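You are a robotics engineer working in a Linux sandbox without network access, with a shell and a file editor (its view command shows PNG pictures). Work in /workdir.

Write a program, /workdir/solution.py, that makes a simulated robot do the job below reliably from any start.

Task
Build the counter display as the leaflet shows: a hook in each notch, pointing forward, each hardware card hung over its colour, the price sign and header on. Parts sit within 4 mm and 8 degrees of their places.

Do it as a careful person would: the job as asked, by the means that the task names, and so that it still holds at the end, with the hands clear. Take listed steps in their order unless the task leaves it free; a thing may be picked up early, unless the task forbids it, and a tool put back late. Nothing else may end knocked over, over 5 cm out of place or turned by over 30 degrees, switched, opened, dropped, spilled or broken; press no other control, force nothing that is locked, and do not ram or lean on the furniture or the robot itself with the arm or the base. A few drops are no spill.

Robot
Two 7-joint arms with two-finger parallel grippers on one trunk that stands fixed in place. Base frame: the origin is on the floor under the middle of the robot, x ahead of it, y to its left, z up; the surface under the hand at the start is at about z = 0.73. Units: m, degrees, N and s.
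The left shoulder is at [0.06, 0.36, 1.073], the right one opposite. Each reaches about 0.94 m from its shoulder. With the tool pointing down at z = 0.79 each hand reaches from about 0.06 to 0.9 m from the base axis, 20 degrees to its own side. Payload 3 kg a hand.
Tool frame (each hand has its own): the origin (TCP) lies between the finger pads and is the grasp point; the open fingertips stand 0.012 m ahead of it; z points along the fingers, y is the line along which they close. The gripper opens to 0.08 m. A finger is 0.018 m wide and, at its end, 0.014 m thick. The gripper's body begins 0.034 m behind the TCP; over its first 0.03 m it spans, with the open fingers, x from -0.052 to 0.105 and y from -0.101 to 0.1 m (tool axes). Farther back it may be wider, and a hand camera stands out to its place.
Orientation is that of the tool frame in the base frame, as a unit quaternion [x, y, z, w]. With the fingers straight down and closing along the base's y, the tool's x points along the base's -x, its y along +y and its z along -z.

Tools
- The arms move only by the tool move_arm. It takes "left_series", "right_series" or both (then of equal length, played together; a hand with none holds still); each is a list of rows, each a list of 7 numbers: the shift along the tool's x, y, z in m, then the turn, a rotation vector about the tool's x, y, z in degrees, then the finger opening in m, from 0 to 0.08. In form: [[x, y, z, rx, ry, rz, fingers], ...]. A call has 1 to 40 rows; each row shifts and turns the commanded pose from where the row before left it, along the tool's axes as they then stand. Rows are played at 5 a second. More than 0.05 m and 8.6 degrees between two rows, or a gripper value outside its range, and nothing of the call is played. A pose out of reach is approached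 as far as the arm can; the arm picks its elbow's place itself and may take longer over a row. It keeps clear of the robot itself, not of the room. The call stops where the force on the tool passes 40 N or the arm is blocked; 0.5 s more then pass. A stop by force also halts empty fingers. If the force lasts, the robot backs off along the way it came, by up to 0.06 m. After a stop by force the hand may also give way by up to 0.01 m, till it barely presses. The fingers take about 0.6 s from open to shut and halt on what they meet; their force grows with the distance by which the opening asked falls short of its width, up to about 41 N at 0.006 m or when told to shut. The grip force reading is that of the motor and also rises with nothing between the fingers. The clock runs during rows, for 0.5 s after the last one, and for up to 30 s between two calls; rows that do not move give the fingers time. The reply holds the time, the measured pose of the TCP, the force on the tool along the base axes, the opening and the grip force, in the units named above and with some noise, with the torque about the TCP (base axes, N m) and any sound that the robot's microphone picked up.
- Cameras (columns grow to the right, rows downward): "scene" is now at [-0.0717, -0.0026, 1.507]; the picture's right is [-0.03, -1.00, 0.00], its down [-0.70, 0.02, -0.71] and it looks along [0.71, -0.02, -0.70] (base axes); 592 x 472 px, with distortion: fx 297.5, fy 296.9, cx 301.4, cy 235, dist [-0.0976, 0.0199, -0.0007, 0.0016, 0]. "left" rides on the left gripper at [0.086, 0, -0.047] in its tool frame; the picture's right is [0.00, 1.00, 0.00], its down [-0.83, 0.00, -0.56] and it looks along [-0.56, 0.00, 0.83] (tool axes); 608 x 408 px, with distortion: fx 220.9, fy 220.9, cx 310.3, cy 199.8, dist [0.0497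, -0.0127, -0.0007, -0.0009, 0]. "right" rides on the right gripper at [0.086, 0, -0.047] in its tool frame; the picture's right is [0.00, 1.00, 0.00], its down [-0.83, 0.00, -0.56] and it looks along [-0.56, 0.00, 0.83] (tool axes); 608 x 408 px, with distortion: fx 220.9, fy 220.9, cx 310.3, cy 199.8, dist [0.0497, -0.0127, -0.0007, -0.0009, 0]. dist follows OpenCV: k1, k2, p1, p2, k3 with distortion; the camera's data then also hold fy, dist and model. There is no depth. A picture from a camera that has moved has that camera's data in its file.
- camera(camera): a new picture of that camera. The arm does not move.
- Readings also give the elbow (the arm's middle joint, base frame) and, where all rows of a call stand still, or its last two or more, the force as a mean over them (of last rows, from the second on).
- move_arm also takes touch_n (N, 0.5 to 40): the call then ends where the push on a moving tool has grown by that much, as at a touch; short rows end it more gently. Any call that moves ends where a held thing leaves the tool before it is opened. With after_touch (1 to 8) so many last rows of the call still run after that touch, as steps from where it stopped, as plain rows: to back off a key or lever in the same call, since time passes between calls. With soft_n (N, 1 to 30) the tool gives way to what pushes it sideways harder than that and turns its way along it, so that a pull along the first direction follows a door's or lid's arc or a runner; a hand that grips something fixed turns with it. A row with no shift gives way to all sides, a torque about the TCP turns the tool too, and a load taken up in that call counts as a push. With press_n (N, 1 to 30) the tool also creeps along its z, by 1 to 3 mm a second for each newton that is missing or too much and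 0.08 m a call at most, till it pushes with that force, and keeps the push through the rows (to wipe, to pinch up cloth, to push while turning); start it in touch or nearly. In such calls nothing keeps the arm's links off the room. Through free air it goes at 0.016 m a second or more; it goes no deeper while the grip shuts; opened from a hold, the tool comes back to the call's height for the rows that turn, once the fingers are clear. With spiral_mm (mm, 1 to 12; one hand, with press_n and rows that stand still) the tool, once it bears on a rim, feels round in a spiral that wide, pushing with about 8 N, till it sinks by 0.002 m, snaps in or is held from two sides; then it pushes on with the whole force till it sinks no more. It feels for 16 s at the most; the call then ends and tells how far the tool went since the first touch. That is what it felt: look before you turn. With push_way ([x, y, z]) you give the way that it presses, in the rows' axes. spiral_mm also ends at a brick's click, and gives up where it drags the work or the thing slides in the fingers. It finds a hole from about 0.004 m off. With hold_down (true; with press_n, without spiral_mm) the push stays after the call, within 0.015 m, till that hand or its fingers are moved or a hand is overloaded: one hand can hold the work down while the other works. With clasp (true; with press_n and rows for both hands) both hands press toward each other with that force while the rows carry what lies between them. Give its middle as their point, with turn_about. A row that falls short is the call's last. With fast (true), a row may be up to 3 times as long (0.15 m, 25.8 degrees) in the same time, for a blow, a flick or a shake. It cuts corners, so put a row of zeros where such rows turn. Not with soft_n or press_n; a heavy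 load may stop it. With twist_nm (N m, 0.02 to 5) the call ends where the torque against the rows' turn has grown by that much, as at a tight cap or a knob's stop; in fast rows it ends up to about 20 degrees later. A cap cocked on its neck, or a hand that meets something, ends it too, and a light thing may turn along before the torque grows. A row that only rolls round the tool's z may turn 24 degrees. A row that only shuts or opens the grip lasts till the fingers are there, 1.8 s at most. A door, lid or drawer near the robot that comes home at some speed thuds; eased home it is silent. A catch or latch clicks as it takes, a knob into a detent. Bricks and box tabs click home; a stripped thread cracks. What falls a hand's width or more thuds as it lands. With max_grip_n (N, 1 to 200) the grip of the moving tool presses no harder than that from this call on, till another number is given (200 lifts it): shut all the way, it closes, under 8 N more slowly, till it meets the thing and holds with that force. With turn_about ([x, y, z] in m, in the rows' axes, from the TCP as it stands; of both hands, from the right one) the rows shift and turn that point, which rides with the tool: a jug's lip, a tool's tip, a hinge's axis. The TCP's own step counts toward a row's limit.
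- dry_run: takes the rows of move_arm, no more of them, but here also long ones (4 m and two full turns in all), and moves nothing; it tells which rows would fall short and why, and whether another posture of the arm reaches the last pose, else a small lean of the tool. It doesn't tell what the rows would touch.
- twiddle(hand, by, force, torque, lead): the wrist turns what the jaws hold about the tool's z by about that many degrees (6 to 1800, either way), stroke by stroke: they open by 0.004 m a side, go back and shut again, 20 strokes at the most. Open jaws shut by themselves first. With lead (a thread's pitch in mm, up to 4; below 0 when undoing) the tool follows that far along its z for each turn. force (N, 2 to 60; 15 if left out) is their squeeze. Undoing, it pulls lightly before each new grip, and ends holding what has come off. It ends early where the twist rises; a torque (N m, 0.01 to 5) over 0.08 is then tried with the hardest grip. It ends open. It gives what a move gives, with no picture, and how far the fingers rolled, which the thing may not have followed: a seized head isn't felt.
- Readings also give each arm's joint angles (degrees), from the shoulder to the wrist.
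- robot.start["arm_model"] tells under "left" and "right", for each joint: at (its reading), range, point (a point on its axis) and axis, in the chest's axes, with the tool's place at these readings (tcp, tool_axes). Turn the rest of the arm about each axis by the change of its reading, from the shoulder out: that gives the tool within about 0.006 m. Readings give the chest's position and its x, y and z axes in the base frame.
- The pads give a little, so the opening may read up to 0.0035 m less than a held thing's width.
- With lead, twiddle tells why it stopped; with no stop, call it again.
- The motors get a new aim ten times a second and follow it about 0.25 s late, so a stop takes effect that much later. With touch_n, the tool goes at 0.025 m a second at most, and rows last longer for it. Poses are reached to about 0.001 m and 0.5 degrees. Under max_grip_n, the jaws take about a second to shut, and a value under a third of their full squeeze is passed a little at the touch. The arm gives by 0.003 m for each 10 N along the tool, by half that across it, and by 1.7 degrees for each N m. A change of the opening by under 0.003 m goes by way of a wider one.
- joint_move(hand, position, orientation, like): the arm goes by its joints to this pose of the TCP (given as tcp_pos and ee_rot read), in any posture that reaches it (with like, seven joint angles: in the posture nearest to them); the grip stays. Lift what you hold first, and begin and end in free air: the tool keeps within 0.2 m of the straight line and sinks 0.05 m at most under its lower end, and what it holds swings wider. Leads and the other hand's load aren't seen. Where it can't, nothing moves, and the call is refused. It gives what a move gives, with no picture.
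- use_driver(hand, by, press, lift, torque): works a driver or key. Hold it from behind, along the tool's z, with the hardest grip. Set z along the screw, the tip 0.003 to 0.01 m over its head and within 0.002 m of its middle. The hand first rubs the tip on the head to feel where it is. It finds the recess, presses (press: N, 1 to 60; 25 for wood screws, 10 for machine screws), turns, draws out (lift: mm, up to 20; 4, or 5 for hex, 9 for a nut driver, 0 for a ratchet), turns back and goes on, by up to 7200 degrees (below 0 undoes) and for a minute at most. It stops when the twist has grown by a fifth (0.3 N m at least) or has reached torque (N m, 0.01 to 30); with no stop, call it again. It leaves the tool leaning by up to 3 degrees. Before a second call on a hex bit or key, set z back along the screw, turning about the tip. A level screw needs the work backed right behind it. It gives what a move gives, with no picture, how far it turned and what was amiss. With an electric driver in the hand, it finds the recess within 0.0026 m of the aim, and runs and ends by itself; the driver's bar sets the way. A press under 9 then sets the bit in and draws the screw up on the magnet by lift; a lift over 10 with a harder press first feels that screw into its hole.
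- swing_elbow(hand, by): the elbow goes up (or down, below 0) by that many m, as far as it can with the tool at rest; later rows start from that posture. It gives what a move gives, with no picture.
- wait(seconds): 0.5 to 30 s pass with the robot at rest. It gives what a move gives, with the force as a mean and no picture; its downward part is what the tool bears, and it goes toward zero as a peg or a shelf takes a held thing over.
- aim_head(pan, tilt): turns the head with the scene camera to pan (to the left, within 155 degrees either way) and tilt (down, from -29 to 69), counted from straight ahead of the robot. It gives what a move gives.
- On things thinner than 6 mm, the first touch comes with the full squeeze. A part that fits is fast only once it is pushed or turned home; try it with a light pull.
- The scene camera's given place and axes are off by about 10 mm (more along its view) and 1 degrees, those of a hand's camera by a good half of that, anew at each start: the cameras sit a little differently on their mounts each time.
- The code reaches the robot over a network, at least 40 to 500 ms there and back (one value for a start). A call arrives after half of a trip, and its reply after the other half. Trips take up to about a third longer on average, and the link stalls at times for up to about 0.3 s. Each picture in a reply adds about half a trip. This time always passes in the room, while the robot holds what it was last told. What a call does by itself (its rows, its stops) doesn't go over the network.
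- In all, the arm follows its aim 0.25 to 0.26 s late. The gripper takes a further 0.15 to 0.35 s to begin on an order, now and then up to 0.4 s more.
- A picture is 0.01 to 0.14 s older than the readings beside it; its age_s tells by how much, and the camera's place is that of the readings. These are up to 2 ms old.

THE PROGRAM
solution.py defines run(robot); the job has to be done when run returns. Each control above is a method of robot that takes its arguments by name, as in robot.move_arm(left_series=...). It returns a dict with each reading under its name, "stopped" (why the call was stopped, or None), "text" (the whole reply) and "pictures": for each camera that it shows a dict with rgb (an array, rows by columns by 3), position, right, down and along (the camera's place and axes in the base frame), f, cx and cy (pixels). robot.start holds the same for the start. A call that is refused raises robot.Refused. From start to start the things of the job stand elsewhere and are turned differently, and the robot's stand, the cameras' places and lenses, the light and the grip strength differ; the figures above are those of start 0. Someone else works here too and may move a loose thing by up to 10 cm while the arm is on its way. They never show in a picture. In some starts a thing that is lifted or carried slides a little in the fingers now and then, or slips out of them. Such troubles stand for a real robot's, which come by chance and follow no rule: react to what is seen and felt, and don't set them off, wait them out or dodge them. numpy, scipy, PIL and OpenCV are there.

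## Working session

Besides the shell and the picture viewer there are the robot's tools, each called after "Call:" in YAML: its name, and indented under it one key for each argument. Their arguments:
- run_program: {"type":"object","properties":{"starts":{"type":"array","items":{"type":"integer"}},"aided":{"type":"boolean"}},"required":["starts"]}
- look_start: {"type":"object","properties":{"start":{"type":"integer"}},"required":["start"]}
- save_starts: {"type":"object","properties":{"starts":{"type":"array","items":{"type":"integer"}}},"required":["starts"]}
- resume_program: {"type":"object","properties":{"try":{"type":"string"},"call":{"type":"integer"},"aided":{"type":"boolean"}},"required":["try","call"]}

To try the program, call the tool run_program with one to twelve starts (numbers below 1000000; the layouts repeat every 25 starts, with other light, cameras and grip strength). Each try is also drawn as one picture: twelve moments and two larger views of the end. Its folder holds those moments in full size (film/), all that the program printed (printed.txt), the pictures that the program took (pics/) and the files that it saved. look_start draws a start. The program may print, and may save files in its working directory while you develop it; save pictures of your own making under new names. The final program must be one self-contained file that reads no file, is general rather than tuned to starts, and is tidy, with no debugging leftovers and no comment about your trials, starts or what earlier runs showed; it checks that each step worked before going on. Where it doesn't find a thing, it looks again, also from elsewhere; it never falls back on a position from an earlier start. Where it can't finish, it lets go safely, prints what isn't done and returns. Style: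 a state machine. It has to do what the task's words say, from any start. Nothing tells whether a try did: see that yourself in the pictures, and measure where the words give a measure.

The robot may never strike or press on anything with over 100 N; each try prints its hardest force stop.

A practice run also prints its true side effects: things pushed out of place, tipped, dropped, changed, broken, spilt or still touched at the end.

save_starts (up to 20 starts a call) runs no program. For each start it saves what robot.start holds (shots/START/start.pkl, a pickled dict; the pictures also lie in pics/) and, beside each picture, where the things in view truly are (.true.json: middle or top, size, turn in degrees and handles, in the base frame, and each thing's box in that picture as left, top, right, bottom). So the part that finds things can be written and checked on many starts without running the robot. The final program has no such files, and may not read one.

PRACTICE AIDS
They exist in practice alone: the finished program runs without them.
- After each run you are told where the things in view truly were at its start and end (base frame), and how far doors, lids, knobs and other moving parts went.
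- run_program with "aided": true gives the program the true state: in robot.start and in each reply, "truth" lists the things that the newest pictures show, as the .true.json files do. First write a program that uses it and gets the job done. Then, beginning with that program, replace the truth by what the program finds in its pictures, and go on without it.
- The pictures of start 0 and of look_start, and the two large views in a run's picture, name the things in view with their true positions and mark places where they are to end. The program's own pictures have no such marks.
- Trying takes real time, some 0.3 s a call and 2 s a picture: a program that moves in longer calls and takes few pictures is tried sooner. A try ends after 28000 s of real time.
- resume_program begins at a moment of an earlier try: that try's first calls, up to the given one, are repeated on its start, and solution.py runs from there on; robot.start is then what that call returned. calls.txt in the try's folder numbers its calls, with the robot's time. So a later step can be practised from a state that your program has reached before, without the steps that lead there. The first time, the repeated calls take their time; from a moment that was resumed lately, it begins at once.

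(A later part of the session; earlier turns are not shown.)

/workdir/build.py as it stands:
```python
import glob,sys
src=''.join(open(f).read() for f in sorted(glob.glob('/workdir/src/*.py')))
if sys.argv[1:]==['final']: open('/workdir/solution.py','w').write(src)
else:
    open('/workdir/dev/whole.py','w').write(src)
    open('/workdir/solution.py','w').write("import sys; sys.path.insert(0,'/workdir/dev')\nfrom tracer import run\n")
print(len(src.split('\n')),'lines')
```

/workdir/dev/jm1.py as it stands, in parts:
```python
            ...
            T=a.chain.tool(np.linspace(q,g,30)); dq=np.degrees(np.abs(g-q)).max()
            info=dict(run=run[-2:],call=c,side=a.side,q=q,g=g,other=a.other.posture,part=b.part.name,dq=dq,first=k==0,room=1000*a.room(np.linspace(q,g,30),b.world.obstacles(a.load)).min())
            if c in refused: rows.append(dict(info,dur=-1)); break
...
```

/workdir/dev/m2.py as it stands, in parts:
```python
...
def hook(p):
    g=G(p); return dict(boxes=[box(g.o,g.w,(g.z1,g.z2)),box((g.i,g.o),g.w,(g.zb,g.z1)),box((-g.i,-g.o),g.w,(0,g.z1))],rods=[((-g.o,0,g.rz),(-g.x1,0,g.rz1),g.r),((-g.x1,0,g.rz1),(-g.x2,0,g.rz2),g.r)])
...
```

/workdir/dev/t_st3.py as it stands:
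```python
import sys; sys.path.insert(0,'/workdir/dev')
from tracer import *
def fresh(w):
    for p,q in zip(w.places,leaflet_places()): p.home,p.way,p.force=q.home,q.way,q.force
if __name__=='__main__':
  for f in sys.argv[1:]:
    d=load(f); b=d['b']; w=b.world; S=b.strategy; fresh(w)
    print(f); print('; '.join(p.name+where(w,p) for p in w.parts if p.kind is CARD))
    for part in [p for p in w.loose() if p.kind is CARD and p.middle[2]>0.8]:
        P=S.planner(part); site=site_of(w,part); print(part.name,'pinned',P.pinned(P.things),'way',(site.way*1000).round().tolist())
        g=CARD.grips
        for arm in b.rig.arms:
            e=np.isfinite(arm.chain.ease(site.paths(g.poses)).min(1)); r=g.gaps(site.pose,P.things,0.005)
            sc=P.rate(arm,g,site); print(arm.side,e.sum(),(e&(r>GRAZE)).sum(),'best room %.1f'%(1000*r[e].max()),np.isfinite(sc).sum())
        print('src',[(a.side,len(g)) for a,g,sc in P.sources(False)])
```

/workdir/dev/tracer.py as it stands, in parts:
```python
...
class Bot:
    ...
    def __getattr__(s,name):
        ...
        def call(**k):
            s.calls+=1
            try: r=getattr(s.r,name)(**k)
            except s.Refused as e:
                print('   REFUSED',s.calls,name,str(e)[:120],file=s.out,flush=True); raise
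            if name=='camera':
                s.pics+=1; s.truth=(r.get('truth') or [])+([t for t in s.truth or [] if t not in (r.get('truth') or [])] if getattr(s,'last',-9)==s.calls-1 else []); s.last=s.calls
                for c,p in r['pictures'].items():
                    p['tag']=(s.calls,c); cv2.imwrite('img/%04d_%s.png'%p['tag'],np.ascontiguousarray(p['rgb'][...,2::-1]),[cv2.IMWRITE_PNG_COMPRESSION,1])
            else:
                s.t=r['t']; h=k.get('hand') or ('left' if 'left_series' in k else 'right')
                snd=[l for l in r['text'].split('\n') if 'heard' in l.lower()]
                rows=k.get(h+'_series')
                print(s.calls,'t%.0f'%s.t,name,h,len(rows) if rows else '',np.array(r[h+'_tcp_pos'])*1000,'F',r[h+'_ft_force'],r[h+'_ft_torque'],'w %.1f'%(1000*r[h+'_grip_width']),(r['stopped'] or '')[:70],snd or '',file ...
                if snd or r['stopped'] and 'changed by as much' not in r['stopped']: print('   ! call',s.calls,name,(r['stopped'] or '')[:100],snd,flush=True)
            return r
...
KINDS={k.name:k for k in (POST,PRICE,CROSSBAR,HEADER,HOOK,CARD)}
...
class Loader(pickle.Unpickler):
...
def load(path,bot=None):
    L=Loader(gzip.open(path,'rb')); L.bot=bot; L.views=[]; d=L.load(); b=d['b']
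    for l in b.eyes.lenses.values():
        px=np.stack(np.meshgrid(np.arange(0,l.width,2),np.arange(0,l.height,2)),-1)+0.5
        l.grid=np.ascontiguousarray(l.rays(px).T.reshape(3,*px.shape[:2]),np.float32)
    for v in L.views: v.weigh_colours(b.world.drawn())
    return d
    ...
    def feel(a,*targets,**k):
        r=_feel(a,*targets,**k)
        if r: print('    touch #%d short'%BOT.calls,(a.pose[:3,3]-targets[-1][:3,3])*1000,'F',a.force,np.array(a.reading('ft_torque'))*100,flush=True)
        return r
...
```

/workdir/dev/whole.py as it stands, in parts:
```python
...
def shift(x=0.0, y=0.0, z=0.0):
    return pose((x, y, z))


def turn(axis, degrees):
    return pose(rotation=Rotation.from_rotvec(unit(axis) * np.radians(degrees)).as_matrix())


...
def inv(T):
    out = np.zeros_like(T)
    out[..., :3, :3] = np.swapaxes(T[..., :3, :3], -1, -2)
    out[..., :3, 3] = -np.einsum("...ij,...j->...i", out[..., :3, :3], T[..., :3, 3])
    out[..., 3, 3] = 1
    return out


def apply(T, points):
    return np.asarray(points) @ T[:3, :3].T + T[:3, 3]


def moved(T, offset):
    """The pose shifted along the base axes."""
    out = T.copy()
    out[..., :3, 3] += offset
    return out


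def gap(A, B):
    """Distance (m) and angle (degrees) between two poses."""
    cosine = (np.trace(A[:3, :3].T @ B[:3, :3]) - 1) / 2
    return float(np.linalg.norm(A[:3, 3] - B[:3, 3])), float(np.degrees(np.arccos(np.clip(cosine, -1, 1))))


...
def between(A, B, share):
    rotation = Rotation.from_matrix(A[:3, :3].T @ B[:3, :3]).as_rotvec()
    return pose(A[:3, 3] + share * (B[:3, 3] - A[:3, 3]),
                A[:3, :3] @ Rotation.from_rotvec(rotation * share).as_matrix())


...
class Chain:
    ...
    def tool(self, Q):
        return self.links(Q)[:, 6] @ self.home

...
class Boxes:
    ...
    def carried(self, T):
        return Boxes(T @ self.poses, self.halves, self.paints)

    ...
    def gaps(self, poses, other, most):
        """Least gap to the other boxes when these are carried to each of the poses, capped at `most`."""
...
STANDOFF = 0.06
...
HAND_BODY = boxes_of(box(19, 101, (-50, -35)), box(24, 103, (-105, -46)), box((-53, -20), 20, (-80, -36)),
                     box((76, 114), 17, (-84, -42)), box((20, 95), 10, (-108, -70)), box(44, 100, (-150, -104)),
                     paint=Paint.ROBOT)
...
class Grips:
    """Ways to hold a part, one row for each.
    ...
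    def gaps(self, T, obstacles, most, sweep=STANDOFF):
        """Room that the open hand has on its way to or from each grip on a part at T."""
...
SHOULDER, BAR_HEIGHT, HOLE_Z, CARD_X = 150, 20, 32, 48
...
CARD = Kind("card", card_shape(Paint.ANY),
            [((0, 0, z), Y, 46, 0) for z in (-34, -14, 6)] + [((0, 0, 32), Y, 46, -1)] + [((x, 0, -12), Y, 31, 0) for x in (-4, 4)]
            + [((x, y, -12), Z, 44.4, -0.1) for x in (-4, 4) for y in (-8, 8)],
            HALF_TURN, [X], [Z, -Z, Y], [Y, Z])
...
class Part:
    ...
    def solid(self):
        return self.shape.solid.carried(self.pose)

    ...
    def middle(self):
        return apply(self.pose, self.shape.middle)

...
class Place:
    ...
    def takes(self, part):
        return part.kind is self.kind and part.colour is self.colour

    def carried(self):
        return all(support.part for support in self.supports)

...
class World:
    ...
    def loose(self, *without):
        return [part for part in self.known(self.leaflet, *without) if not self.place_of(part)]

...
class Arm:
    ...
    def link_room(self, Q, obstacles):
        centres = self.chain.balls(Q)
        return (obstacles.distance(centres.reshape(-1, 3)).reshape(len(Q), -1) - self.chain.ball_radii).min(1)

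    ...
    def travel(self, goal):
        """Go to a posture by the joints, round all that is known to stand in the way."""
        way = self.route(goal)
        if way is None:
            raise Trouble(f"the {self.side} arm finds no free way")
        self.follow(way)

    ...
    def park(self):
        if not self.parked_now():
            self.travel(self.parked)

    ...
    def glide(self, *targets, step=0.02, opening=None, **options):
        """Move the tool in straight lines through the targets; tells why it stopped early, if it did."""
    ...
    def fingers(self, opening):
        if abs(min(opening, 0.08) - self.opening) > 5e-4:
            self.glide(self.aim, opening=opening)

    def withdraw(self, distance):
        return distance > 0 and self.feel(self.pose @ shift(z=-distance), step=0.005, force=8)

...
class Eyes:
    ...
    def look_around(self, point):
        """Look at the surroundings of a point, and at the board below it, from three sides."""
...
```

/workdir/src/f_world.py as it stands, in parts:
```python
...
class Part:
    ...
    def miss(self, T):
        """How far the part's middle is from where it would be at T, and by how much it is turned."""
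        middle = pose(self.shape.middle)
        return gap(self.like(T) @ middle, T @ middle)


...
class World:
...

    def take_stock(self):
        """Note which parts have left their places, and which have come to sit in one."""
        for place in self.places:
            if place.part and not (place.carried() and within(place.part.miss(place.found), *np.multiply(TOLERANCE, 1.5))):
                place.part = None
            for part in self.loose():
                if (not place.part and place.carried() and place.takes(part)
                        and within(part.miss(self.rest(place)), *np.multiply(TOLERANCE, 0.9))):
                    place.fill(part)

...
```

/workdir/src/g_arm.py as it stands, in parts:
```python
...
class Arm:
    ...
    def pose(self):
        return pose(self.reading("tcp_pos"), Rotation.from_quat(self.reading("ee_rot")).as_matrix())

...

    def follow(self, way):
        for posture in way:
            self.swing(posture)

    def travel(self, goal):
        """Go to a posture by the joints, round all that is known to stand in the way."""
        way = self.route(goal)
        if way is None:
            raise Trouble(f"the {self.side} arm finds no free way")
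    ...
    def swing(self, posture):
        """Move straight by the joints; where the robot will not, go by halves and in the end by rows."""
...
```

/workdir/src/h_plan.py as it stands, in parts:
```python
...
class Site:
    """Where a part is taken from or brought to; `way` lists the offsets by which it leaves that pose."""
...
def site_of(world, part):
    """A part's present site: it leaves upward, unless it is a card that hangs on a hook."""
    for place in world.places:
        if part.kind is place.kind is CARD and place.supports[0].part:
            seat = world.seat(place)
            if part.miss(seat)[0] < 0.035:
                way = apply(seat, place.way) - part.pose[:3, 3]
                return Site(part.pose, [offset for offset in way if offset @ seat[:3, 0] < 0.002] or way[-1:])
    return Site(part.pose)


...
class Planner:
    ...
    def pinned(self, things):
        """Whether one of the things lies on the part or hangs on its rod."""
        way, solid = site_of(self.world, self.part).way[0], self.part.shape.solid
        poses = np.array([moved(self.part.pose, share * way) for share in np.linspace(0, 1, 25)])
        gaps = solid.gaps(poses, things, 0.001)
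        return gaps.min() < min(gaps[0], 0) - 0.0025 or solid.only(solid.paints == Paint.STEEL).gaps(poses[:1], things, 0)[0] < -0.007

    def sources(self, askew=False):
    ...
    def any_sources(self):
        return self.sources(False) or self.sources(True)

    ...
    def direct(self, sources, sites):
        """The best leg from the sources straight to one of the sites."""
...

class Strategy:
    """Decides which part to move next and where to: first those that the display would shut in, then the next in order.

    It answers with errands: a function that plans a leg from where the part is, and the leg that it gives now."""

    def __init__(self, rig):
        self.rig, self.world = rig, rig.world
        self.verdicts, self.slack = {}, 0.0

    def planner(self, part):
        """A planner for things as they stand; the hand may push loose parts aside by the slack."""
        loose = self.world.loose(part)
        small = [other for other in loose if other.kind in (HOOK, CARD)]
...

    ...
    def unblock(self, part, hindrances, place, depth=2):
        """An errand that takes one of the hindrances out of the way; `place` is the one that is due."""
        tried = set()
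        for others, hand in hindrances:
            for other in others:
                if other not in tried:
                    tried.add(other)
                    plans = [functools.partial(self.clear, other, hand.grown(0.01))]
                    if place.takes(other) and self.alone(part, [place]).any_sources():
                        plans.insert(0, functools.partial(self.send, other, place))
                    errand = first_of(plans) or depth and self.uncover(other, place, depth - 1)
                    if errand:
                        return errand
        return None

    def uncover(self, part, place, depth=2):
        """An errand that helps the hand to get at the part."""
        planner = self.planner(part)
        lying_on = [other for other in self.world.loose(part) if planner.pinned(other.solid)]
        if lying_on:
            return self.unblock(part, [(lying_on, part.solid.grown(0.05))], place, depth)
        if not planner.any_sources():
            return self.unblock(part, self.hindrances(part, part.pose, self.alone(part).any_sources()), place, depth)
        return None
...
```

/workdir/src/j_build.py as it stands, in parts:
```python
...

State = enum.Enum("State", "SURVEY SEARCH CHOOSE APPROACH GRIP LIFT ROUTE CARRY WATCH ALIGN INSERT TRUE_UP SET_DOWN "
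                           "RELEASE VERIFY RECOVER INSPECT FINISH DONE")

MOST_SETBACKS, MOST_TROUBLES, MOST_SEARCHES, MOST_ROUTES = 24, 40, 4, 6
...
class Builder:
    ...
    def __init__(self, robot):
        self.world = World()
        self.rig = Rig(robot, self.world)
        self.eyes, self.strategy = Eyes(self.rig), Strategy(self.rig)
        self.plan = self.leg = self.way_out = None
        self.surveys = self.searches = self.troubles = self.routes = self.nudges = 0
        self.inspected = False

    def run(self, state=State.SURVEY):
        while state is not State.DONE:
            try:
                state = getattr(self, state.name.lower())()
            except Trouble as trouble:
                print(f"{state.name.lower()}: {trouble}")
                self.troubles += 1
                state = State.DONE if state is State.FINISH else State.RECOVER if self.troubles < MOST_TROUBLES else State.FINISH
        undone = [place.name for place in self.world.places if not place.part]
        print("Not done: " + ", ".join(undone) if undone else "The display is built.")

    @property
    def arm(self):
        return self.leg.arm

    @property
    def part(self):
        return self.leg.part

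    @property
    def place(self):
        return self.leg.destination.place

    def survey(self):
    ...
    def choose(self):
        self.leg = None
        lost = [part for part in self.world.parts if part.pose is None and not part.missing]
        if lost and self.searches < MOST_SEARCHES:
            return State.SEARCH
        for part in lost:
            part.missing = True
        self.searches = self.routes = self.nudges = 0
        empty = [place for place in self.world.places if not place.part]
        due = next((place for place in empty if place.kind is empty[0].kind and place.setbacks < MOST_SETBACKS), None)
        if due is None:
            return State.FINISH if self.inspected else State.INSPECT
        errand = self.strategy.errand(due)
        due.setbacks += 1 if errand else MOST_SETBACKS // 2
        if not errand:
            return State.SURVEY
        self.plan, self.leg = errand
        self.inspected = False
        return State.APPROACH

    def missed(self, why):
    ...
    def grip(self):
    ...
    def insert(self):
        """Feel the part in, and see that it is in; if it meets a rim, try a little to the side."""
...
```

```bash
cd /workdir; cat > /tmp/q.py <<'E'
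import sys,glob; sys.path.insert(0,'/workdir/dev')
from tracer import *
d=load('/workdir/runs/012_start55/state0972_carry.pk'); arms={a.side:a for a in d['b'].rig.arms}
R=pickle.load(open('/workdir/dev/jm.pkl','rb')); out=[]
for r in R:
    a=arms[r['side']]; Ts=a.chain.tool(np.linspace(r['q'],r['g'],30)); r['rot']=sum(gap(u,v)[1] for u,v in zip(Ts,Ts[1:]))
    tilt=np.degrees(np.arccos(np.clip(np.einsum('nij,j->ni',Ts[:,:3,:3],Ts[0,2,:3])[:,2],-1,1)))
    r['over']=tilt.max()-tilt[-1]; r['tilt']=tilt[-1]
for r in sorted(R,key=lambda r:-r['rot'])[:75]:
    print(r['run'],r['call'],r['part'][:10].ljust(10),'F' if r['first'] else ' ','dq %3.0f rot %3.0f tilt %3.0f over %3.0f dur %4.1f extra %4.1f'%(r['dq'],r['rot'],r['tilt'],r['over'],r['dur'],r['dur']-0.85-0.0225*r['dq'] if r['dur']>0 else 0))
E
python /tmp/q.py; for f in runs/012_*/moves.txt; do grep -A1 REFUSED $f | grep joint_move | grep -v REFUSED | sed 's/.* w \([0-9.]*\).*/\1/' | tr '\n' ' '; done
```

```text
43 936 hook         dq 227 rot 347 tilt  90 over   0 dur -1.0 extra  0.0
32 623 red card     dq 202 rot 329 tilt   1 over  42 dur  6.0 extra  0.6
43 330 post         dq 198 rot 291 tilt   0 over  69 dur -1.0 extra  0.0
32 480 hook         dq 220 rot 284 tilt   1 over  43 dur -1.0 extra  0.0
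55 378 hook         dq 187 rot 277 tilt   0 over  41 dur -1.0 extra  0.0
52 541 hook         dq 195 rot 276 tilt   1 over  37 dur -1.0 extra  0.0
55 418 hook       F dq 141 rot 256 tilt  95 over  31 dur -1.0 extra  0.0
52 623 yellow car   dq 148 rot 256 tilt  90 over   0 dur  6.5 extra  2.3
52 517 hook         dq 182 rot 253 tilt  33 over  17 dur -1.0 extra  0.0
54 356 hook       F dq 172 rot 247 tilt   0 over  32 dur -1.0 extra  0.0
66 654 hook       F dq 163 rot 246 tilt   1 over  29 dur -1.0 extra  0.0
66 592 hook       F dq 193 rot 241 tilt   1 over  16 dur -1.0 extra  0.0
32 522 hook       F dq 191 rot 237 tilt   1 over  41 dur -1.0 extra  0.0
73 412 hook         dq 163 rot 212 tilt   0 over  12 dur -1.0 extra  0.0
52 583 red card     dq 123 rot 206 tilt  92 over   0 dur  5.7 extra  2.1
32 838 green card   dq 137 rot 203 tilt  91 over   0 dur  5.7 extra  1.8
32 681 yellow car   dq 102 rot 197 tilt  88 over   0 dur  4.9 extra  1.8
55 103 red card     dq 141 rot 192 tilt  42 over   3 dur  4.1 extra  0.1
55 798 yellow car   dq 106 rot 187 tilt  91 over   4 dur -1.0 extra  0.0
73 755 blue card    dq 103 rot 186 tilt  91 over   0 dur  4.7 extra  1.5
66 769 red card     dq 159 rot 185 tilt  90 over   0 dur  4.7 extra  0.3
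32 743 blue card  F dq 108 rot 184 tilt  90 over   0 dur  5.2 extra  1.9
55 973 blue card  F dq 106 rot 183 tilt  92 over   5 dur  6.2 extra  3.0
66 305 post       F dq 168 rot 182 tilt  91 over   0 dur  5.7 extra  1.1
52 892 header       dq 150 rot 181 tilt  11 over   4 dur  4.4 extra  0.2
66 926 green card   dq 145 rot 179 tilt  92 over   0 dur  4.7 extra  0.6
43 1025 red card     dq 139 rot 164 tilt  90 over   0 dur  4.1 extra  0.1
55 931 green card F dq 116 rot 161 tilt  96 over   0 dur -1.0 extra  0.0
54 398 hook         dq 142 rot 157 tilt   1 over  21 dur -1.0 extra  0.0
43 293 hook         dq 133 rot 153 tilt  96 over   0 dur -1.0 extra  0.0
73 69 crossbar     dq  80 rot 147 tilt  95 over   0 dur -1.0 extra  0.0
52 426 hook       F dq  99 rot 145 tilt  42 over   0 dur  4.0 extra  0.9
43 779 hook       F dq  99 rot 145 tilt  42 over   0 dur  3.8 extra  0.7
43 1196 green card   dq 134 rot 143 tilt  91 over   0 dur  4.0 extra  0.1
73 793 green card   dq 172 rot 143 tilt  92 over   0 dur  4.9 extra  0.2
52 662 blue card  F dq 169 rot 143 tilt  91 over   0 dur  5.4 extra  0.7
73 654 red card   F dq 142 rot 142 tilt  91 over   0 dur  4.6 extra  0.6
66 835 yellow car F dq 155 rot 142 tilt  91 over   0 dur  4.9 extra  0.6
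66 875 blue card    dq 167 rot 141 tilt  91 over   0 dur  5.3 extra  0.7
43 780 hook         dq  99 rot 133 tilt  43 over   0 dur  3.8 extra  0.7
52 427 hook         dq  99 rot 133 tilt  42 over   0 dur  4.0 extra  0.9
55 535 red card     dq 148 rot 126 tilt  92 over   0 dur  4.4 extra  0.2
55 753 blue card  F dq 133 rot 124 tilt  95 over   0 dur  4.6 extra  0.8
73 235 post       F dq 142 rot 122 tilt  90 over   0 dur  4.6 extra  0.6
73 358 hook       F dq 159 rot 122 tilt   2 over  10 dur  5.0 extra  0.6
54 581 red card   F dq 132 rot 122 tilt  92 over   0 dur  5.3 extra  1.5
55 650 header       dq  95 rot 121 tilt   1 over   0 dur  2.9 extra -0.1
52 369 hook         dq  89 rot 120 tilt   1 over   0 dur  3.0 extra  0.2
32 643 red card   F dq 132 rot 119 tilt  93 over   0 dur  5.1 extra  1.3
43 1149 blue card  F dq 157 rot 114 tilt  86 over   0 dur  5.0 extra  0.6
54 680 blue card    dq 130 rot 111 tilt  90 over   0 dur  3.9 extra  0.1
66 731 hook         dq  95 rot 105 tilt   2 over   7 dur  3.2 extra  0.2
55 594 yellow car F dq  56 rot 104 tilt  91 over   0 dur -1.0 extra  0.0
73 591 hook         dq 148 rot 102 tilt   1 over  19 dur  4.6 extra  0.4
43 758 hook         dq  64 rot 100 tilt   2 over   2 dur  2.4 extra  0.1
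54 335 hook       F dq  64 rot  99 tilt   2 over   5 dur  3.1 extra  0.8
54 715 green card F dq 126 rot  99 tilt  79 over   0 dur  4.9 extra  1.2
73 214 post       F dq 118 rot  96 tilt  13 over   0 dur  4.0 extra  0.5
43 965 hook       F dq 107 rot  96 tilt   1 over  14 dur  5.7 extra  2.4
73 539 hook       F dq 104 rot  94 tilt   1 over  12 dur  4.0 extra  0.8
55 275 hook         dq 120 rot  94 tilt   0 over   0 dur  3.6 extra  0.0
55 299 hook         dq 120 rot  93 tilt   1 over   6 dur  3.6 extra  0.0
32 445 hook         dq 143 rot  93 tilt   2 over  16 dur  4.6 extra  0.5
32 585 hook       F dq  89 rot  90 tilt   1 over   4 dur  3.6 extra  0.8
55 497 hook         dq  51 rot  90 tilt   3 over   3 dur  2.2 extra  0.2
73 322 crossbar     dq  82 rot  90 tilt   0 over   0 dur  2.7 extra  0.0
43 864 hook       F dq 123 rot  89 tilt   1 over   7 dur  4.3 extra  0.7
73 520 hook         dq  65 rot  88 tilt   3 over   6 dur  2.5 extra  0.2
32 720 blue card    dq 121 rot  88 tilt   2 over   0 dur  3.7 extra  0.1
66 505 hook         dq 108 rot  86 tilt   1 over   0 dur  3.4 extra  0.1
54 659 blue card    dq  54 rot  83 tilt  32 over   0 dur  3.1 extra  1.0
52 405 hook       F dq  47 rot  83 tilt   1 over   1 dur  2.4 extra  0.5
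55 335 hook       F dq  62 rot  83 tilt   1 over   6 dur  3.6 extra  1.4
43 843 hook       F dq  47 rot  82 tilt   1 over   5 dur  3.0 extra  1.1
54 619 yellow car F dq  60 rot  80 tilt  77 over   0 dur  3.3 extra  1.1
21.0 21.0 21.0 21.0 31.3 17.4 17.5 21.2 15.2 20.9 20.9 20.7 20.7 20.7 20.9 20.8 20.8 20.8 44.4 43.8 30.1 20.8 20.9 23.7 23.7 21.0 
```

```bash
cd /workdir && sed -i "s/part=b.part.name,dq=dq/part=b.part.name,grip=a.grip.poses[0],kind=b.part.kind.name,dq=dq/" dev/jm1.py && timeout 550 python dev/jm1.py; cat > /tmp/q.py <<'E'
import sys,glob; sys.path.insert(0,'/workdir/dev')
from tracer import *
d=load('/workdir/runs/012_start55/state0972_carry.pk'); arms={a.side:a for a in d['b'].rig.arms}
R=pickle.load(open('/workdir/dev/jm.pkl','rb')); out=[]
for r in R:
    a=arms[r['side']]; Q=np.linspace(r['q'],r['g'],40); Ts=a.chain.tool(Q); r['rot']=sum(gap(u,v)[1] for u,v in zip(Ts,Ts[1:]))
    ghost=KINDS[r['kind']].shape.solid.carried(Ts[0]@inv(r['grip']))
    r['ghost']=1000*min(HAND_BODY.gaps(Ts,ghost,0.2)[3:].min(),a.link_room(Q,ghost).min())
    r['dev']=max(gap(T,between(Ts[0],Ts[-1],s))[1] for T,s in zip(Ts,np.linspace(0,1,40)))
    zt=np.degrees(np.arccos(-Ts[:,2,2])); r['zt']=zt[[0,-1]]; r['zover']=zt.max()-zt[[0,-1]].max(); r['zunder']=zt[[0,-1]].min()-zt.min()
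    up=np.einsum('nij,j->ni',Ts[:,:3,:3],Ts[0,2,:3]); r['tiltmax']=np.degrees(np.arccos(np.clip(up[:,2],-1,1))).max()
    r['low']=Ts[:,2,3].min(); r['dz']=Ts[-1,2,3]-Ts[0,2,3]
    r['extra']=r['dur']-0.85-0.0225*r['dq']
    r['cls']='REF' if r['dur']<0 else 'SLOW' if r['extra']>(1.85 if r['first'] else 1.3) else ''
for r in sorted(R,key=lambda r:(r['cls']=='',-r['rot']))[:60]:
    print(r['cls'].ljust(4),r['run'],r['call'],r['side'][0],r['part'][:10].ljust(10),'F' if r['first'] else ' ','dq %3.0f rot %3.0f ghost %4.0f dev %3.0f ztilt %s zover %3.0f zunder %3.0f tiltmax %3.0f low %.3f dz %.2f room %.0f extra %.1f'%(r['dq'],r['rot'],r['ghost'],r['dev'],r['zt'].round(),r['zover'],r['zunder'],r['tiltmax'],r['low'],r['dz'],r['room'],r['extra']))
E
python /tmp/q.py
```

```text
REF  43 936 l hook         dq 227 rot 347 ghost  -32 dev 177 ztilt [15. 75.] zover   0 zunder   1 tiltmax  90 low 0.858 dz -0.07 room 30 extra -7.0
REF  43 330 r post         dq 198 rot 291 ghost   19 dev 178 ztilt [45. 45.] zover   0 zunder  22 tiltmax  70 low 0.958 dz -0.03 room 27 extra -6.3
REF  32 480 r hook         dq 220 rot 284 ghost   30 dev 180 ztilt [30. 30.] zover   0 zunder  16 tiltmax  44 low 0.935 dz 0.11 room 33 extra -6.8
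REF  55 378 r hook         dq 187 rot 277 ghost   33 dev 176 ztilt [30. 30.] zover   0 zunder  21 tiltmax  42 low 0.877 dz 0.23 room 40 extra -6.1
REF  52 541 r hook         dq 195 rot 276 ghost   24 dev 176 ztilt [30. 29.] zover   0 zunder  21 tiltmax  39 low 0.876 dz 0.17 room 34 extra -6.2
REF  55 418 l hook       F dq 141 rot 256 ghost   22 dev 175 ztilt [60. 53.] zover  14 zunder   0 tiltmax 126 low 0.796 dz 0.50 room 39 extra -5.0
SLOW 52 623 r yellow car   dq 148 rot 256 ghost   30 dev 177 ztilt [15. 75.] zover   0 zunder   0 tiltmax  90 low 0.898 dz -0.04 room 39 extra 2.3
REF  52 517 l hook         dq 182 rot 253 ghost  -19 dev 177 ztilt [24. 51.] zover   0 zunder   6 tiltmax  50 low 0.808 dz -0.13 room 39 extra -5.9
REF  54 356 r hook       F dq 172 rot 247 ghost   33 dev 179 ztilt [30. 29.] zover   0 zunder  27 tiltmax  33 low 0.815 dz 0.23 room 34 extra -5.7
REF  66 654 r hook       F dq 163 rot 246 ghost   35 dev 178 ztilt [30. 31.] zover   0 zunder  30 tiltmax  31 low 0.815 dz 0.29 room 33 extra -5.5
REF  66 592 r hook       F dq 193 rot 241 ghost   42 dev 179 ztilt [15. 14.] zover   0 zunder  12 tiltmax  18 low 0.808 dz 0.29 room 34 extra -6.2
REF  32 522 l hook       F dq 191 rot 237 ghost   36 dev 177 ztilt [30. 30.] zover   0 zunder  21 tiltmax  42 low 0.809 dz 0.29 room 39 extra -6.1
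REF  73 412 r hook         dq 163 rot 212 ghost    6 dev 176 ztilt [15. 15.] zover   0 zunder  13 tiltmax  13 low 0.976 dz -0.03 room 25 extra -5.5
SLOW 52 583 l red card     dq 123 rot 206 ghost   14 dev 176 ztilt [ 0. 91.] zover   0 zunder   0 tiltmax  92 low 0.917 dz 0.09 room 34 extra 2.1
SLOW 32 838 r green card   dq 137 rot 203 ghost   -6 dev 176 ztilt [14. 77.] zover   0 zunder   0 tiltmax  91 low 0.885 dz -0.12 room 38 extra 1.8
SLOW 32 681 r yellow car   dq 102 rot 197 ghost   17 dev 176 ztilt [11. 77.] zover   0 zunder   0 tiltmax  88 low 0.977 dz -0.02 room 40 extra 1.8
REF  55 798 r yellow car   dq 106 rot 187 ghost  -18 dev 180 ztilt [91.  0.] zover   0 zunder   0 tiltmax  95 low 0.788 dz -0.21 room 25 extra -4.2
SLOW 73 755 l blue card    dq 103 rot 186 ghost   32 dev 179 ztilt [15. 76.] zover   0 zunder   0 tiltmax  91 low 0.867 dz 0.12 room 40 extra 1.5
SLOW 32 743 l blue card  F dq 108 rot 183 ghost   30 dev  21 ztilt [15. 75.] zover   0 zunder   0 tiltmax  90 low 0.805 dz 0.12 room 40 extra 1.9
SLOW 55 973 r blue card  F dq 106 rot 183 ghost   31 dev 177 ztilt [76. 15.] zover   0 zunder   0 tiltmax  97 low 0.844 dz 0.07 room 24 extra 3.0
REF  55 931 l green card F dq 116 rot 161 ghost   -2 dev  10 ztilt [15. 81.] zover   0 zunder   0 tiltmax  96 low 0.804 dz 0.05 room 24 extra -4.5
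REF  54 398 l hook         dq 142 rot 157 ghost   42 dev  22 ztilt [30. 31.] zover   0 zunder  22 tiltmax  22 low 0.931 dz 0.17 room 40 extra -5.0
REF  43 293 l hook         dq 133 rot 153 ghost   53 dev  13 ztilt [31. 67.] zover   0 zunder   0 tiltmax  96 low 0.859 dz 0.49 room 40 extra -4.8
REF  73 69 r crossbar     dq  80 rot 147 ghost   68 dev  12 ztilt [32. 66.] zover   0 zunder   9 tiltmax  95 low 0.872 dz 0.48 room 40 extra -3.6
REF  55 594 r yellow car F dq  56 rot 104 ghost   -4 dev   6 ztilt [26. 76.] zover   0 zunder   0 tiltmax  91 low 0.796 dz 0.17 room 31 extra -3.1
SLOW 43 965 l hook       F dq 107 rot  96 ghost   35 dev  16 ztilt [30. 31.] zover   0 zunder  14 tiltmax  15 low 0.816 dz 0.19 room 18 extra 2.4
SLOW 73 448 l hook       F dq  47 rot  76 ghost   43 dev  16 ztilt [30. 71.] zover   0 zunder   2 tiltmax  41 low 0.822 dz 0.56 room 40 extra 2.4
SLOW 32 622 r red card   F dq  42 rot   1 ghost   55 dev   1 ztilt [30. 30.] zover   0 zunder   1 tiltmax   1 low 0.806 dz 0.20 room 33 extra 3.0
SLOW 43 292 l hook       F dq   7 rot   0 ghost   32 dev   0 ztilt [31. 31.] zover   0 zunder   0 tiltmax   0 low 0.799 dz 0.06 room 26 extra 3.3
SLOW 52 622 r yellow car F dq  12 rot   0 ghost   47 dev   0 ztilt [15. 15.] zover   0 zunder   0 tiltmax   0 low 0.814 dz 0.12 room 40 extra 1.9
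SLOW 54 658 r blue card  F dq  20 rot   0 ghost   48 dev   0 ztilt [15. 15.] zover   0 zunder   0 tiltmax   0 low 0.806 dz 0.20 room 40 extra 2.5
     32 623 r red card     dq 202 rot 329 ghost   -9 dev 179 ztilt [30. 31.] zover   0 zunder  18 tiltmax  44 low 0.918 dz -0.09 room 31 extra 0.6
     55 103 r red card     dq 141 rot 192 ghost  -31 dev 180 ztilt [42.  0.] zover   0 zunder   0 tiltmax  45 low 0.803 dz -0.14 room 19 extra 0.1
     66 769 l red card     dq 159 rot 185 ghost   27 dev 175 ztilt [15. 75.] zover   0 zunder   2 tiltmax  90 low 0.851 dz 0.08 room 35 extra 0.3
     66 305 r post       F dq 168 rot 182 ghost   14 dev 177 ztilt [30. 61.] zover   0 zunder   0 tiltmax  91 low 0.805 dz 0.21 room 36 extra 1.1
     52 892 r header       dq 150 rot 181 ghost  -22 dev  11 ztilt [15.  4.] zover   0 zunder   4 tiltmax  16 low 0.861 dz -0.11 room 15 extra 0.2
     66 926 r green card   dq 145 rot 179 ghost  -53 dev   9 ztilt [ 0. 92.] zover   0 zunder   0 tiltmax  92 low 0.854 dz -0.04 room 20 extra 0.6
     43 1025 r red card     dq 139 rot 164 ghost   20 dev  14 ztilt [15. 75.] zover   0 zunder   5 tiltmax  90 low 0.973 dz -0.03 room 35 extra 0.1
     52 426 r hook       F dq  99 rot 145 ghost   51 dev   8 ztilt [15. 27.] zover   0 zunder   0 tiltmax  42 low 0.809 dz 0.42 room 40 extra 0.9
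     43 779 r hook       F dq  99 rot 145 ghost   51 dev   8 ztilt [15. 28.] zover   0 zunder   0 tiltmax  42 low 0.810 dz 0.42 room 40 extra 0.7
     43 1196 r green card   dq 134 rot 143 ghost  -17 dev  36 ztilt [ 0. 91.] zover   0 zunder   0 tiltmax  91 low 0.849 dz -0.06 room 17 extra 0.1
     73 793 r green card   dq 172 rot 143 ghost   16 dev  42 ztilt [15. 77.] zover   0 zunder   4 tiltmax  92 low 0.825 dz 0.03 room 19 extra 0.2
     52 662 r blue card  F dq 169 rot 143 ghost   34 dev  30 ztilt [15. 76.] zover   0 zunder  10 tiltmax  91 low 0.807 dz 0.14 room 37 extra 0.7
     73 654 l red card   F dq 142 rot 142 ghost   39 dev  14 ztilt [15. 76.] zover   0 zunder   7 tiltmax  91 low 0.806 dz 0.18 room 31 extra 0.6
     66 835 l yellow car F dq 155 rot 142 ghost   30 dev  21 ztilt [15. 76.] zover   0 zunder  13 tiltmax  91 low 0.799 dz 0.09 room 32 extra 0.6
     66 875 r blue card    dq 167 rot 141 ghost   23 dev  47 ztilt [15. 76.] zover   0 zunder   0 tiltmax  91 low 0.857 dz 0.02 room 40 extra 0.7
     43 780 r hook         dq  99 rot 133 ghost  -33 dev   6 ztilt [28. 15.] zover   0 zunder   1 tiltmax  43 low 0.976 dz -0.25 room 25 extra 0.7
     52 427 r hook         dq  99 rot 133 ghost  -33 dev   7 ztilt [27. 15.] zover   0 zunder   2 tiltmax  42 low 0.975 dz -0.25 room 25 extra 0.9
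     55 535 r red card     dq 148 rot 126 ghost   33 dev  18 ztilt [15. 77.] zover   0 zunder  14 tiltmax  92 low 0.867 dz 0.12 room 31 extra 0.2
     55 753 r blue card  F dq 133 rot 124 ghost   36 dev  35 ztilt [ 0. 95.] zover   0 zunder   0 tiltmax  95 low 0.810 dz 0.17 room 40 extra 0.8
     73 235 l post       F dq 142 rot 122 ghost   32 dev  12 ztilt [15. 75.] zover   0 zunder  10 tiltmax  90 low 0.806 dz 0.18 room 33 extra 0.6
     73 358 r hook       F dq 159 rot 122 ghost   41 dev  13 ztilt [15. 16.] zover   0 zunder  12 tiltmax  12 low 0.810 dz 0.28 room 38 extra 0.6
     54 581 r red card   F dq 132 rot 122 ghost   46 dev  35 ztilt [15. 78.] zover   0 zunder   0 tiltmax  92 low 0.808 dz 0.26 room 40 extra 1.5
     55 650 l header       dq  95 rot 121 ghost   18 dev   0 ztilt [1. 0.] zover   0 zunder   0 tiltmax   1 low 1.035 dz -0.01 room 36 extra -0.1
     52 369 r hook         dq  89 rot 120 ghost   22 dev   0 ztilt [1. 0.] zover   0 zunder   0 tiltmax   1 low 0.974 dz -0.03 room 25 extra 0.2
     32 643 r red card   F dq 132 rot 119 ghost   24 dev  31 ztilt [ 0. 93.] zover   0 zunder   0 tiltmax  93 low 0.803 dz 0.18 room 35 extra 1.3
     43 1149 r blue card  F dq 157 rot 114 ghost   -7 dev  31 ztilt [10. 77.] zover   0 zunder   0 tiltmax  86 low 0.789 dz 0.07 room 19 extra 0.6
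     54 680 l blue card    dq 130 rot 111 ghost   31 dev  26 ztilt [15. 75.] zover   0 zunder   5 tiltmax  90 low 0.865 dz 0.11 room 34 extra 0.1
     66 731 l hook         dq  95 rot 105 ghost   45 dev  11 ztilt [30. 32.] zover   0 zunder   9 tiltmax   9 low 0.937 dz 0.11 room 34 extra 0.2
     73 591 l hook         dq 148 rot 102 ghost   26 dev  21 ztilt [32. 31.] zover   0 zunder  19 tiltmax  20 low 0.874 dz 0.22 room 40 extra 0.4/tmp/q.py:10: RuntimeWarning: invalid value encountered in arccos
  zt=np.degrees(np.arccos(-Ts[:,2,2])); r['zt']=zt[[0,-1]]; r['zover']=zt.max()-zt[[0,-1]].max(); r['zunder']=zt[[0,-1]].min()-zt.min()
```

```bash
cd /workdir && cat > dev/ed.py <<'E'
def sub(f,a,b):
    p='/workdir/'+(f if '/' in f else 'src/'+f); s=open(p).read(); assert s.count(a)==1,(f,a,s.count(a)); open(p,'w').write(s.replace(a,b))
E
python - <<'E'
import sys; sys.path.insert(0,'dev')
from ed import sub
sub('g_arm.py','''    def follow(self, way):
        for posture in way:
            self.swing(posture)
''','''    def follow(self, way):
        """Go through the postures; with a load in short stretches, as the robot may pick a way of its own for long ones."""
        for posture in way:
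            poses = self.chain.tool(np.linspace(self.posture, posture, 9))
            turning = sum(gap(a, b)[1] for a, b in zip(poses, poses[1:])) if self.load else 0
            for stop in np.linspace(self.posture, posture, 2 + int(turning / 65))[1:]:
                self.swing(stop)
''')
sub('h_plan.py','''    """A part's present site: it leaves upward, unless it is a card that hangs on a hook."""
    for place in world.places:
        if part.kind is place.kind is CARD and place.supports[0].part:
            seat = world.seat(place)
            if part.miss(seat)[0] < 0.035:
                way = apply(seat, place.way) - part.pose[:3, 3]
                return Site(part.pose, [offset for offset in way if offset @ seat[:3, 0] < 0.002] or way[-1:])
    return Site(part.pose)
''','''    """A part's present site: it leaves upward, unless it is a card that hangs on a hook."""
    place = world.hanger(part)
    if not place:
        return Site(part.pose)
    seat, hole = world.seat(place), HOLE_Z / 1000 * Z
    way = apply(seat, place.way + hole) - apply(part.pose, hole)
    return Site(part.pose, [offset for offset in way if offset @ seat[:3, 0] < 0.002] or way[-1:])
''')
sub('h_plan.py','''        """Whether one of the things lies on the part or hangs on its rod."""
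        way, solid = site_of(self.world, self.part).way[0], self.part.shape.solid
        poses = np.array([moved(self.part.pose, share * way) for share in np.linspace(0, 1, 25)])
''','''        """Whether one of the things lies on the part or hangs on its rod."""
        if self.world.hanger(self.part):
            return False
        solid = self.part.shape.solid
        poses = np.array([moved(self.part.pose, rise * Z) for rise in np.linspace(0, 0.05, 25)])
''')
sub('f_world.py','''    def take_stock(self):''','''    def hanger(self, part):
        """The card's place on whose hook the part hangs, well or badly, if there is one."""
        return next((place for place in self.places if part.kind is place.kind is CARD and place.carried()
                     and part.miss(self.seat(place))[0] < 0.035), None)

    def take_stock(self):''')
sub('dev/tracer.py','''            s.calls+=1
            try: r=getattr(s.r,name)(**k)
''','''            s.calls+=1; cpu=time.process_time()-getattr(s,'cpu',0); t0=getattr(s,'now',0)
            try:
                r=getattr(s.r,name)(**k); s.cpu=time.process_time(); s.now=r.get('t',t0)
                if name=='joint_move':
                    dq=np.abs(np.array(B.rig.readings[k['hand']+'_joint angles'])-k['like']).max(); ex=r['t']-t0-min(cpu,30)-0.85-0.0225*dq
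                    if ex>1.35: print('   ! slow joint_move #%d dq %.0f extra %.1f cpu %.1f w %.0f'%(s.calls,dq,ex,cpu,1000*r[k['hand']+'_grip_width']),flush=True)
''')
E
python build.py; python dev/t_st3.py runs/012_start55/state0633_choose.pk runs/012_start55/state1148_choose.pk; grep -n "camera" dev/mock.py | head
```

```text
2595 lines
runs/012_start55/state0633_choose.pk
red card[ 56 102 133]; yellow card[ 47  33 131]; blue card[ -16 -159    7]; green card[ 184 -341    4]
yellow card pinned False way [[-0.0, -1.0, 6.0], [-21.0, -1.0, 5.0], [-31.0, -1.0, 9.0], [-40.0, -1.0, 9.0], [-59.0, -2.0, 8.0]]
left 1029 271 best room 5.0 242
right 1029 271 best room 5.0 242
src [('left', 231), ('right', 231)]
runs/012_start55/state1148_choose.pk
red card[ 63 100 133]; yellow card[-105    0    8]; blue card[-91 148   8]; green card[  53 -102  133]
red card pinned False way [[-15.0, 2.0, 2.0], [-36.0, 2.0, -0.0], [-47.0, 1.0, 4.0], [-56.0, 1.0, 3.0], [-74.0, 1.0, 1.0]]
left 1079 173 best room 5.0 173
right 869 151 best room 5.0 151
src [('left', 173), ('right', 151)]
94:    def camera(s,camera):
95:        p=dict(s.start['pictures'][camera]); p.pop('tag',None); b=s.w.drawn()
97:            b+=(finger_boxes(s.wd[h]) if h==camera else hand_boxes(s.wd[h])).carried(s.tool(h))
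98:        if camera!='scene':
99:            C=s.tool(camera)@s.mount[camera]; p.update(position=C[:3,3],right=C[:3,0],down=C[:3,1],along=C[:3,2])
100:        v=View.__new__(View); v.given=given_pose(p); v.lens=L=s.lens[camera]; d,paints=v.render(b)
104:        r=s.reply(); r['pictures']={camera:p}; r['truth']=[dict(name=q.name,centre=q.middle.tolist(),yaw=0,tilt=round(angle(q.pose[:3,2],Z))) for q in s.w.parts]; return r
```

```bash
cd /workdir && python - <<'E'
import sys; sys.path.insert(0,'dev')
from ed import sub
sub('h_plan.py','''

class Strategy:''','''
    def dragged(self):
        """A leg that only draws the part a little way toward the robot, with the shut fingertips pressed on it."""
        part, leans = self.part, list(itertools.product(range(0, 70, 10), range(0, 360, 20), range(0, 360, 90)))
        top = apply(part.pose, part.shape.corners)[:, 2].max()
        for degrees in (0, -30, 30, -60, 60, -90, 90):
            way = apply(turn(Z, degrees), -0.035 * self.world.board[:3, 0])
            if part.shape.solid.gaps(moved(part.pose, way + 0.003 * Z)[None], self.things, 0.001)[0] < 0:
                continue
            tip = inv(part.pose) @ shift(*(part.middle + 0.15 * way)[:2], top + 0.008)
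            poses = np.array([tip @ turn(Z, heading) @ turn(Y, 180 - lean) @ turn(Z, roll) @ shift(z=-0.012)
                              for lean, heading, roll in leans])
            nought = np.zeros(len(poses))
            tips = Grips(poses=poses, widths=nought, takes=poses, spans=nought, merits=nought, points=0 * poses[:, :3, 3],
                         firm=nought > 0, margins=nought + 0.015)
            leg = self.direct([(arm, tips, nought) for arm in self.rig.arms], [Site(part.pose, [way - 0.01 * Z])])
            if leg:
                return leg
        return None


class Strategy:''')
sub('h_plan.py','''                if errand:
                    return errand
        return None


def first_of''','''                if errand:
                    return errand
        return None

    def last_resort(self, place):
        """A leg that drags a part for this place away from where it lies and no grip suits it."""
        legs = (self.planner(part).dragged() for part in self.world.loose()
                if place.takes(part) and part.middle[2] < self.world.board[2, 3] + 0.04 and not self.planner(part).any_sources())
        return next(filter(None, legs), None)


def first_of''')
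sub('j_build.py','''        errand = self.strategy.errand(due)
        due.setbacks += 1 if errand else MOST_SETBACKS // 2
        if not errand:
            return State.SURVEY
        self.plan, self.leg = errand
        self.inspected = False
        return State.APPROACH
''','''        self.inspected = False
        errand = self.strategy.errand(due)
        if errand:
            due.setbacks += 1
            self.plan, self.leg = errand
            return State.APPROACH
        self.leg = self.strategy.last_resort(due)
        due.setbacks += MOST_SETBACKS // (6 if self.leg else 2)
        return State.DRAG if self.leg else State.SURVEY

    def drag(self):
        """Press the shut fingertips on the part, draw it toward the robot, and see where it has got to."""
        arm, part, way = self.arm, self.part, self.leg.destination.way[0] * (1, 1, 0)
        arm.other.park()
        arm.fingers(0)
        arm.travel(self.leg.postures[0])
        over = part.pose @ self.leg.grip.poses[0]
        if arm.feel(over, force=2) or arm.feel(moved(over, -0.025 * Z), step=0.0013, force=2):
            arm.glide(moved(arm.aim, way), step=0.002, press_n=3, push_way=(-arm.pose[2, :3]).tolist())
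            part.pose = moved(part.pose, way)
        arm.feel(moved(arm.pose, 0.02 * Z), force=10)
        arm.withdraw(STANDOFF)
        self.eyes.look_around(part.middle)
        return State.CHOOSE
''')
sub('j_build.py','SURVEY SEARCH CHOOSE APPROACH GRIP LIFT ROUTE CARRY WATCH ALIGN INSERT TRUE_UP SET_DOWN "\n                           "RELEASE','SURVEY SEARCH CHOOSE DRAG APPROACH GRIP LIFT ROUTE CARRY WATCH ALIGN INSERT TRUE_UP "\n                           "SET_DOWN RELEASE')
E
python build.py; cat > /tmp/q.py <<'E'
import sys,glob; sys.path.insert(0,'/workdir/dev')
from tracer import *
from t_st3 import fresh
for f in ('0110','1048'):
    d=load('/workdir/runs/012_start43/state%s_choose.pk'%f); b=d['b']; w=b.world; fresh(w)
    pl=[p for p in w.places if p.name=='yellow card'][0]; t=time.time()
    l=b.strategy.last_resort(pl); print(time.time()-t, l and (l.arm.side,lean(l.part.pose@l.grip.poses[0]),l.destination.way,np.degrees(l.postures).round(),(l.part.pose@l.grip.poses[0])[:3].round(3)*1000))
E
python /tmp/q.py; ls runs/012_start43/state00*; grep -c REFUSED runs/012_start43/moves.txt; grep -n REFUSED runs/012_start43/moves.txt
```

```text
2637 lines
0.4135916233062744 ('right', 'tilt 30 az 0 cam +0.5', array([[-0.,  0., -0.]]), array([[ -36.,   62.,   30.,   76.,  -39.,   21., -174.],
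       [ -31.,   75.,   30.,   59.,  -37.,   24., -178.],
       [ -34.,   69.,   27.,   73.,  -40.,   17., -173.]]), array([[  866.,     0.,   500.,   889.],
       [    0., -1000.,     0.,  -531.],
       [  500.,     0.,  -866.,   780.]]))
0.11082863807678223 ('right', 'tilt 30 az -20 cam +0.5', array([[-0.,  0., -0.]]), array([[  -8.,   56.,   -5.,   79.,   -6.,   16., -164.],
       [  -9.,   70.,   -4.,   62.,   -5.,   19., -165.],
       [  -9.,   63.,   -4.,   76.,   -6.,   12., -165.]]), array([[ 814., -342.,  470.,  890.],
       [-296., -940., -171., -529.],
       [ 500.,    0., -866.,  780.]]))
runs/012_start43/state0000_survey.pk
runs/012_start43/state0079_choose.pk
runs/012_start43/state0079_search.pk
runs/012_start43/state0079_survey.pk
5
214:   REFUSED 293 joint_move it found no way there; nothing moved
243:   REFUSED 330 joint_move it found no way there; nothing moved
244:   REFUSED 331 joint_move it found no way there; nothing moved
360:   REFUSED 474 joint_move it found no way there; nothing moved
683:   REFUSED 936 joint_move it found no way there; nothing moved
```

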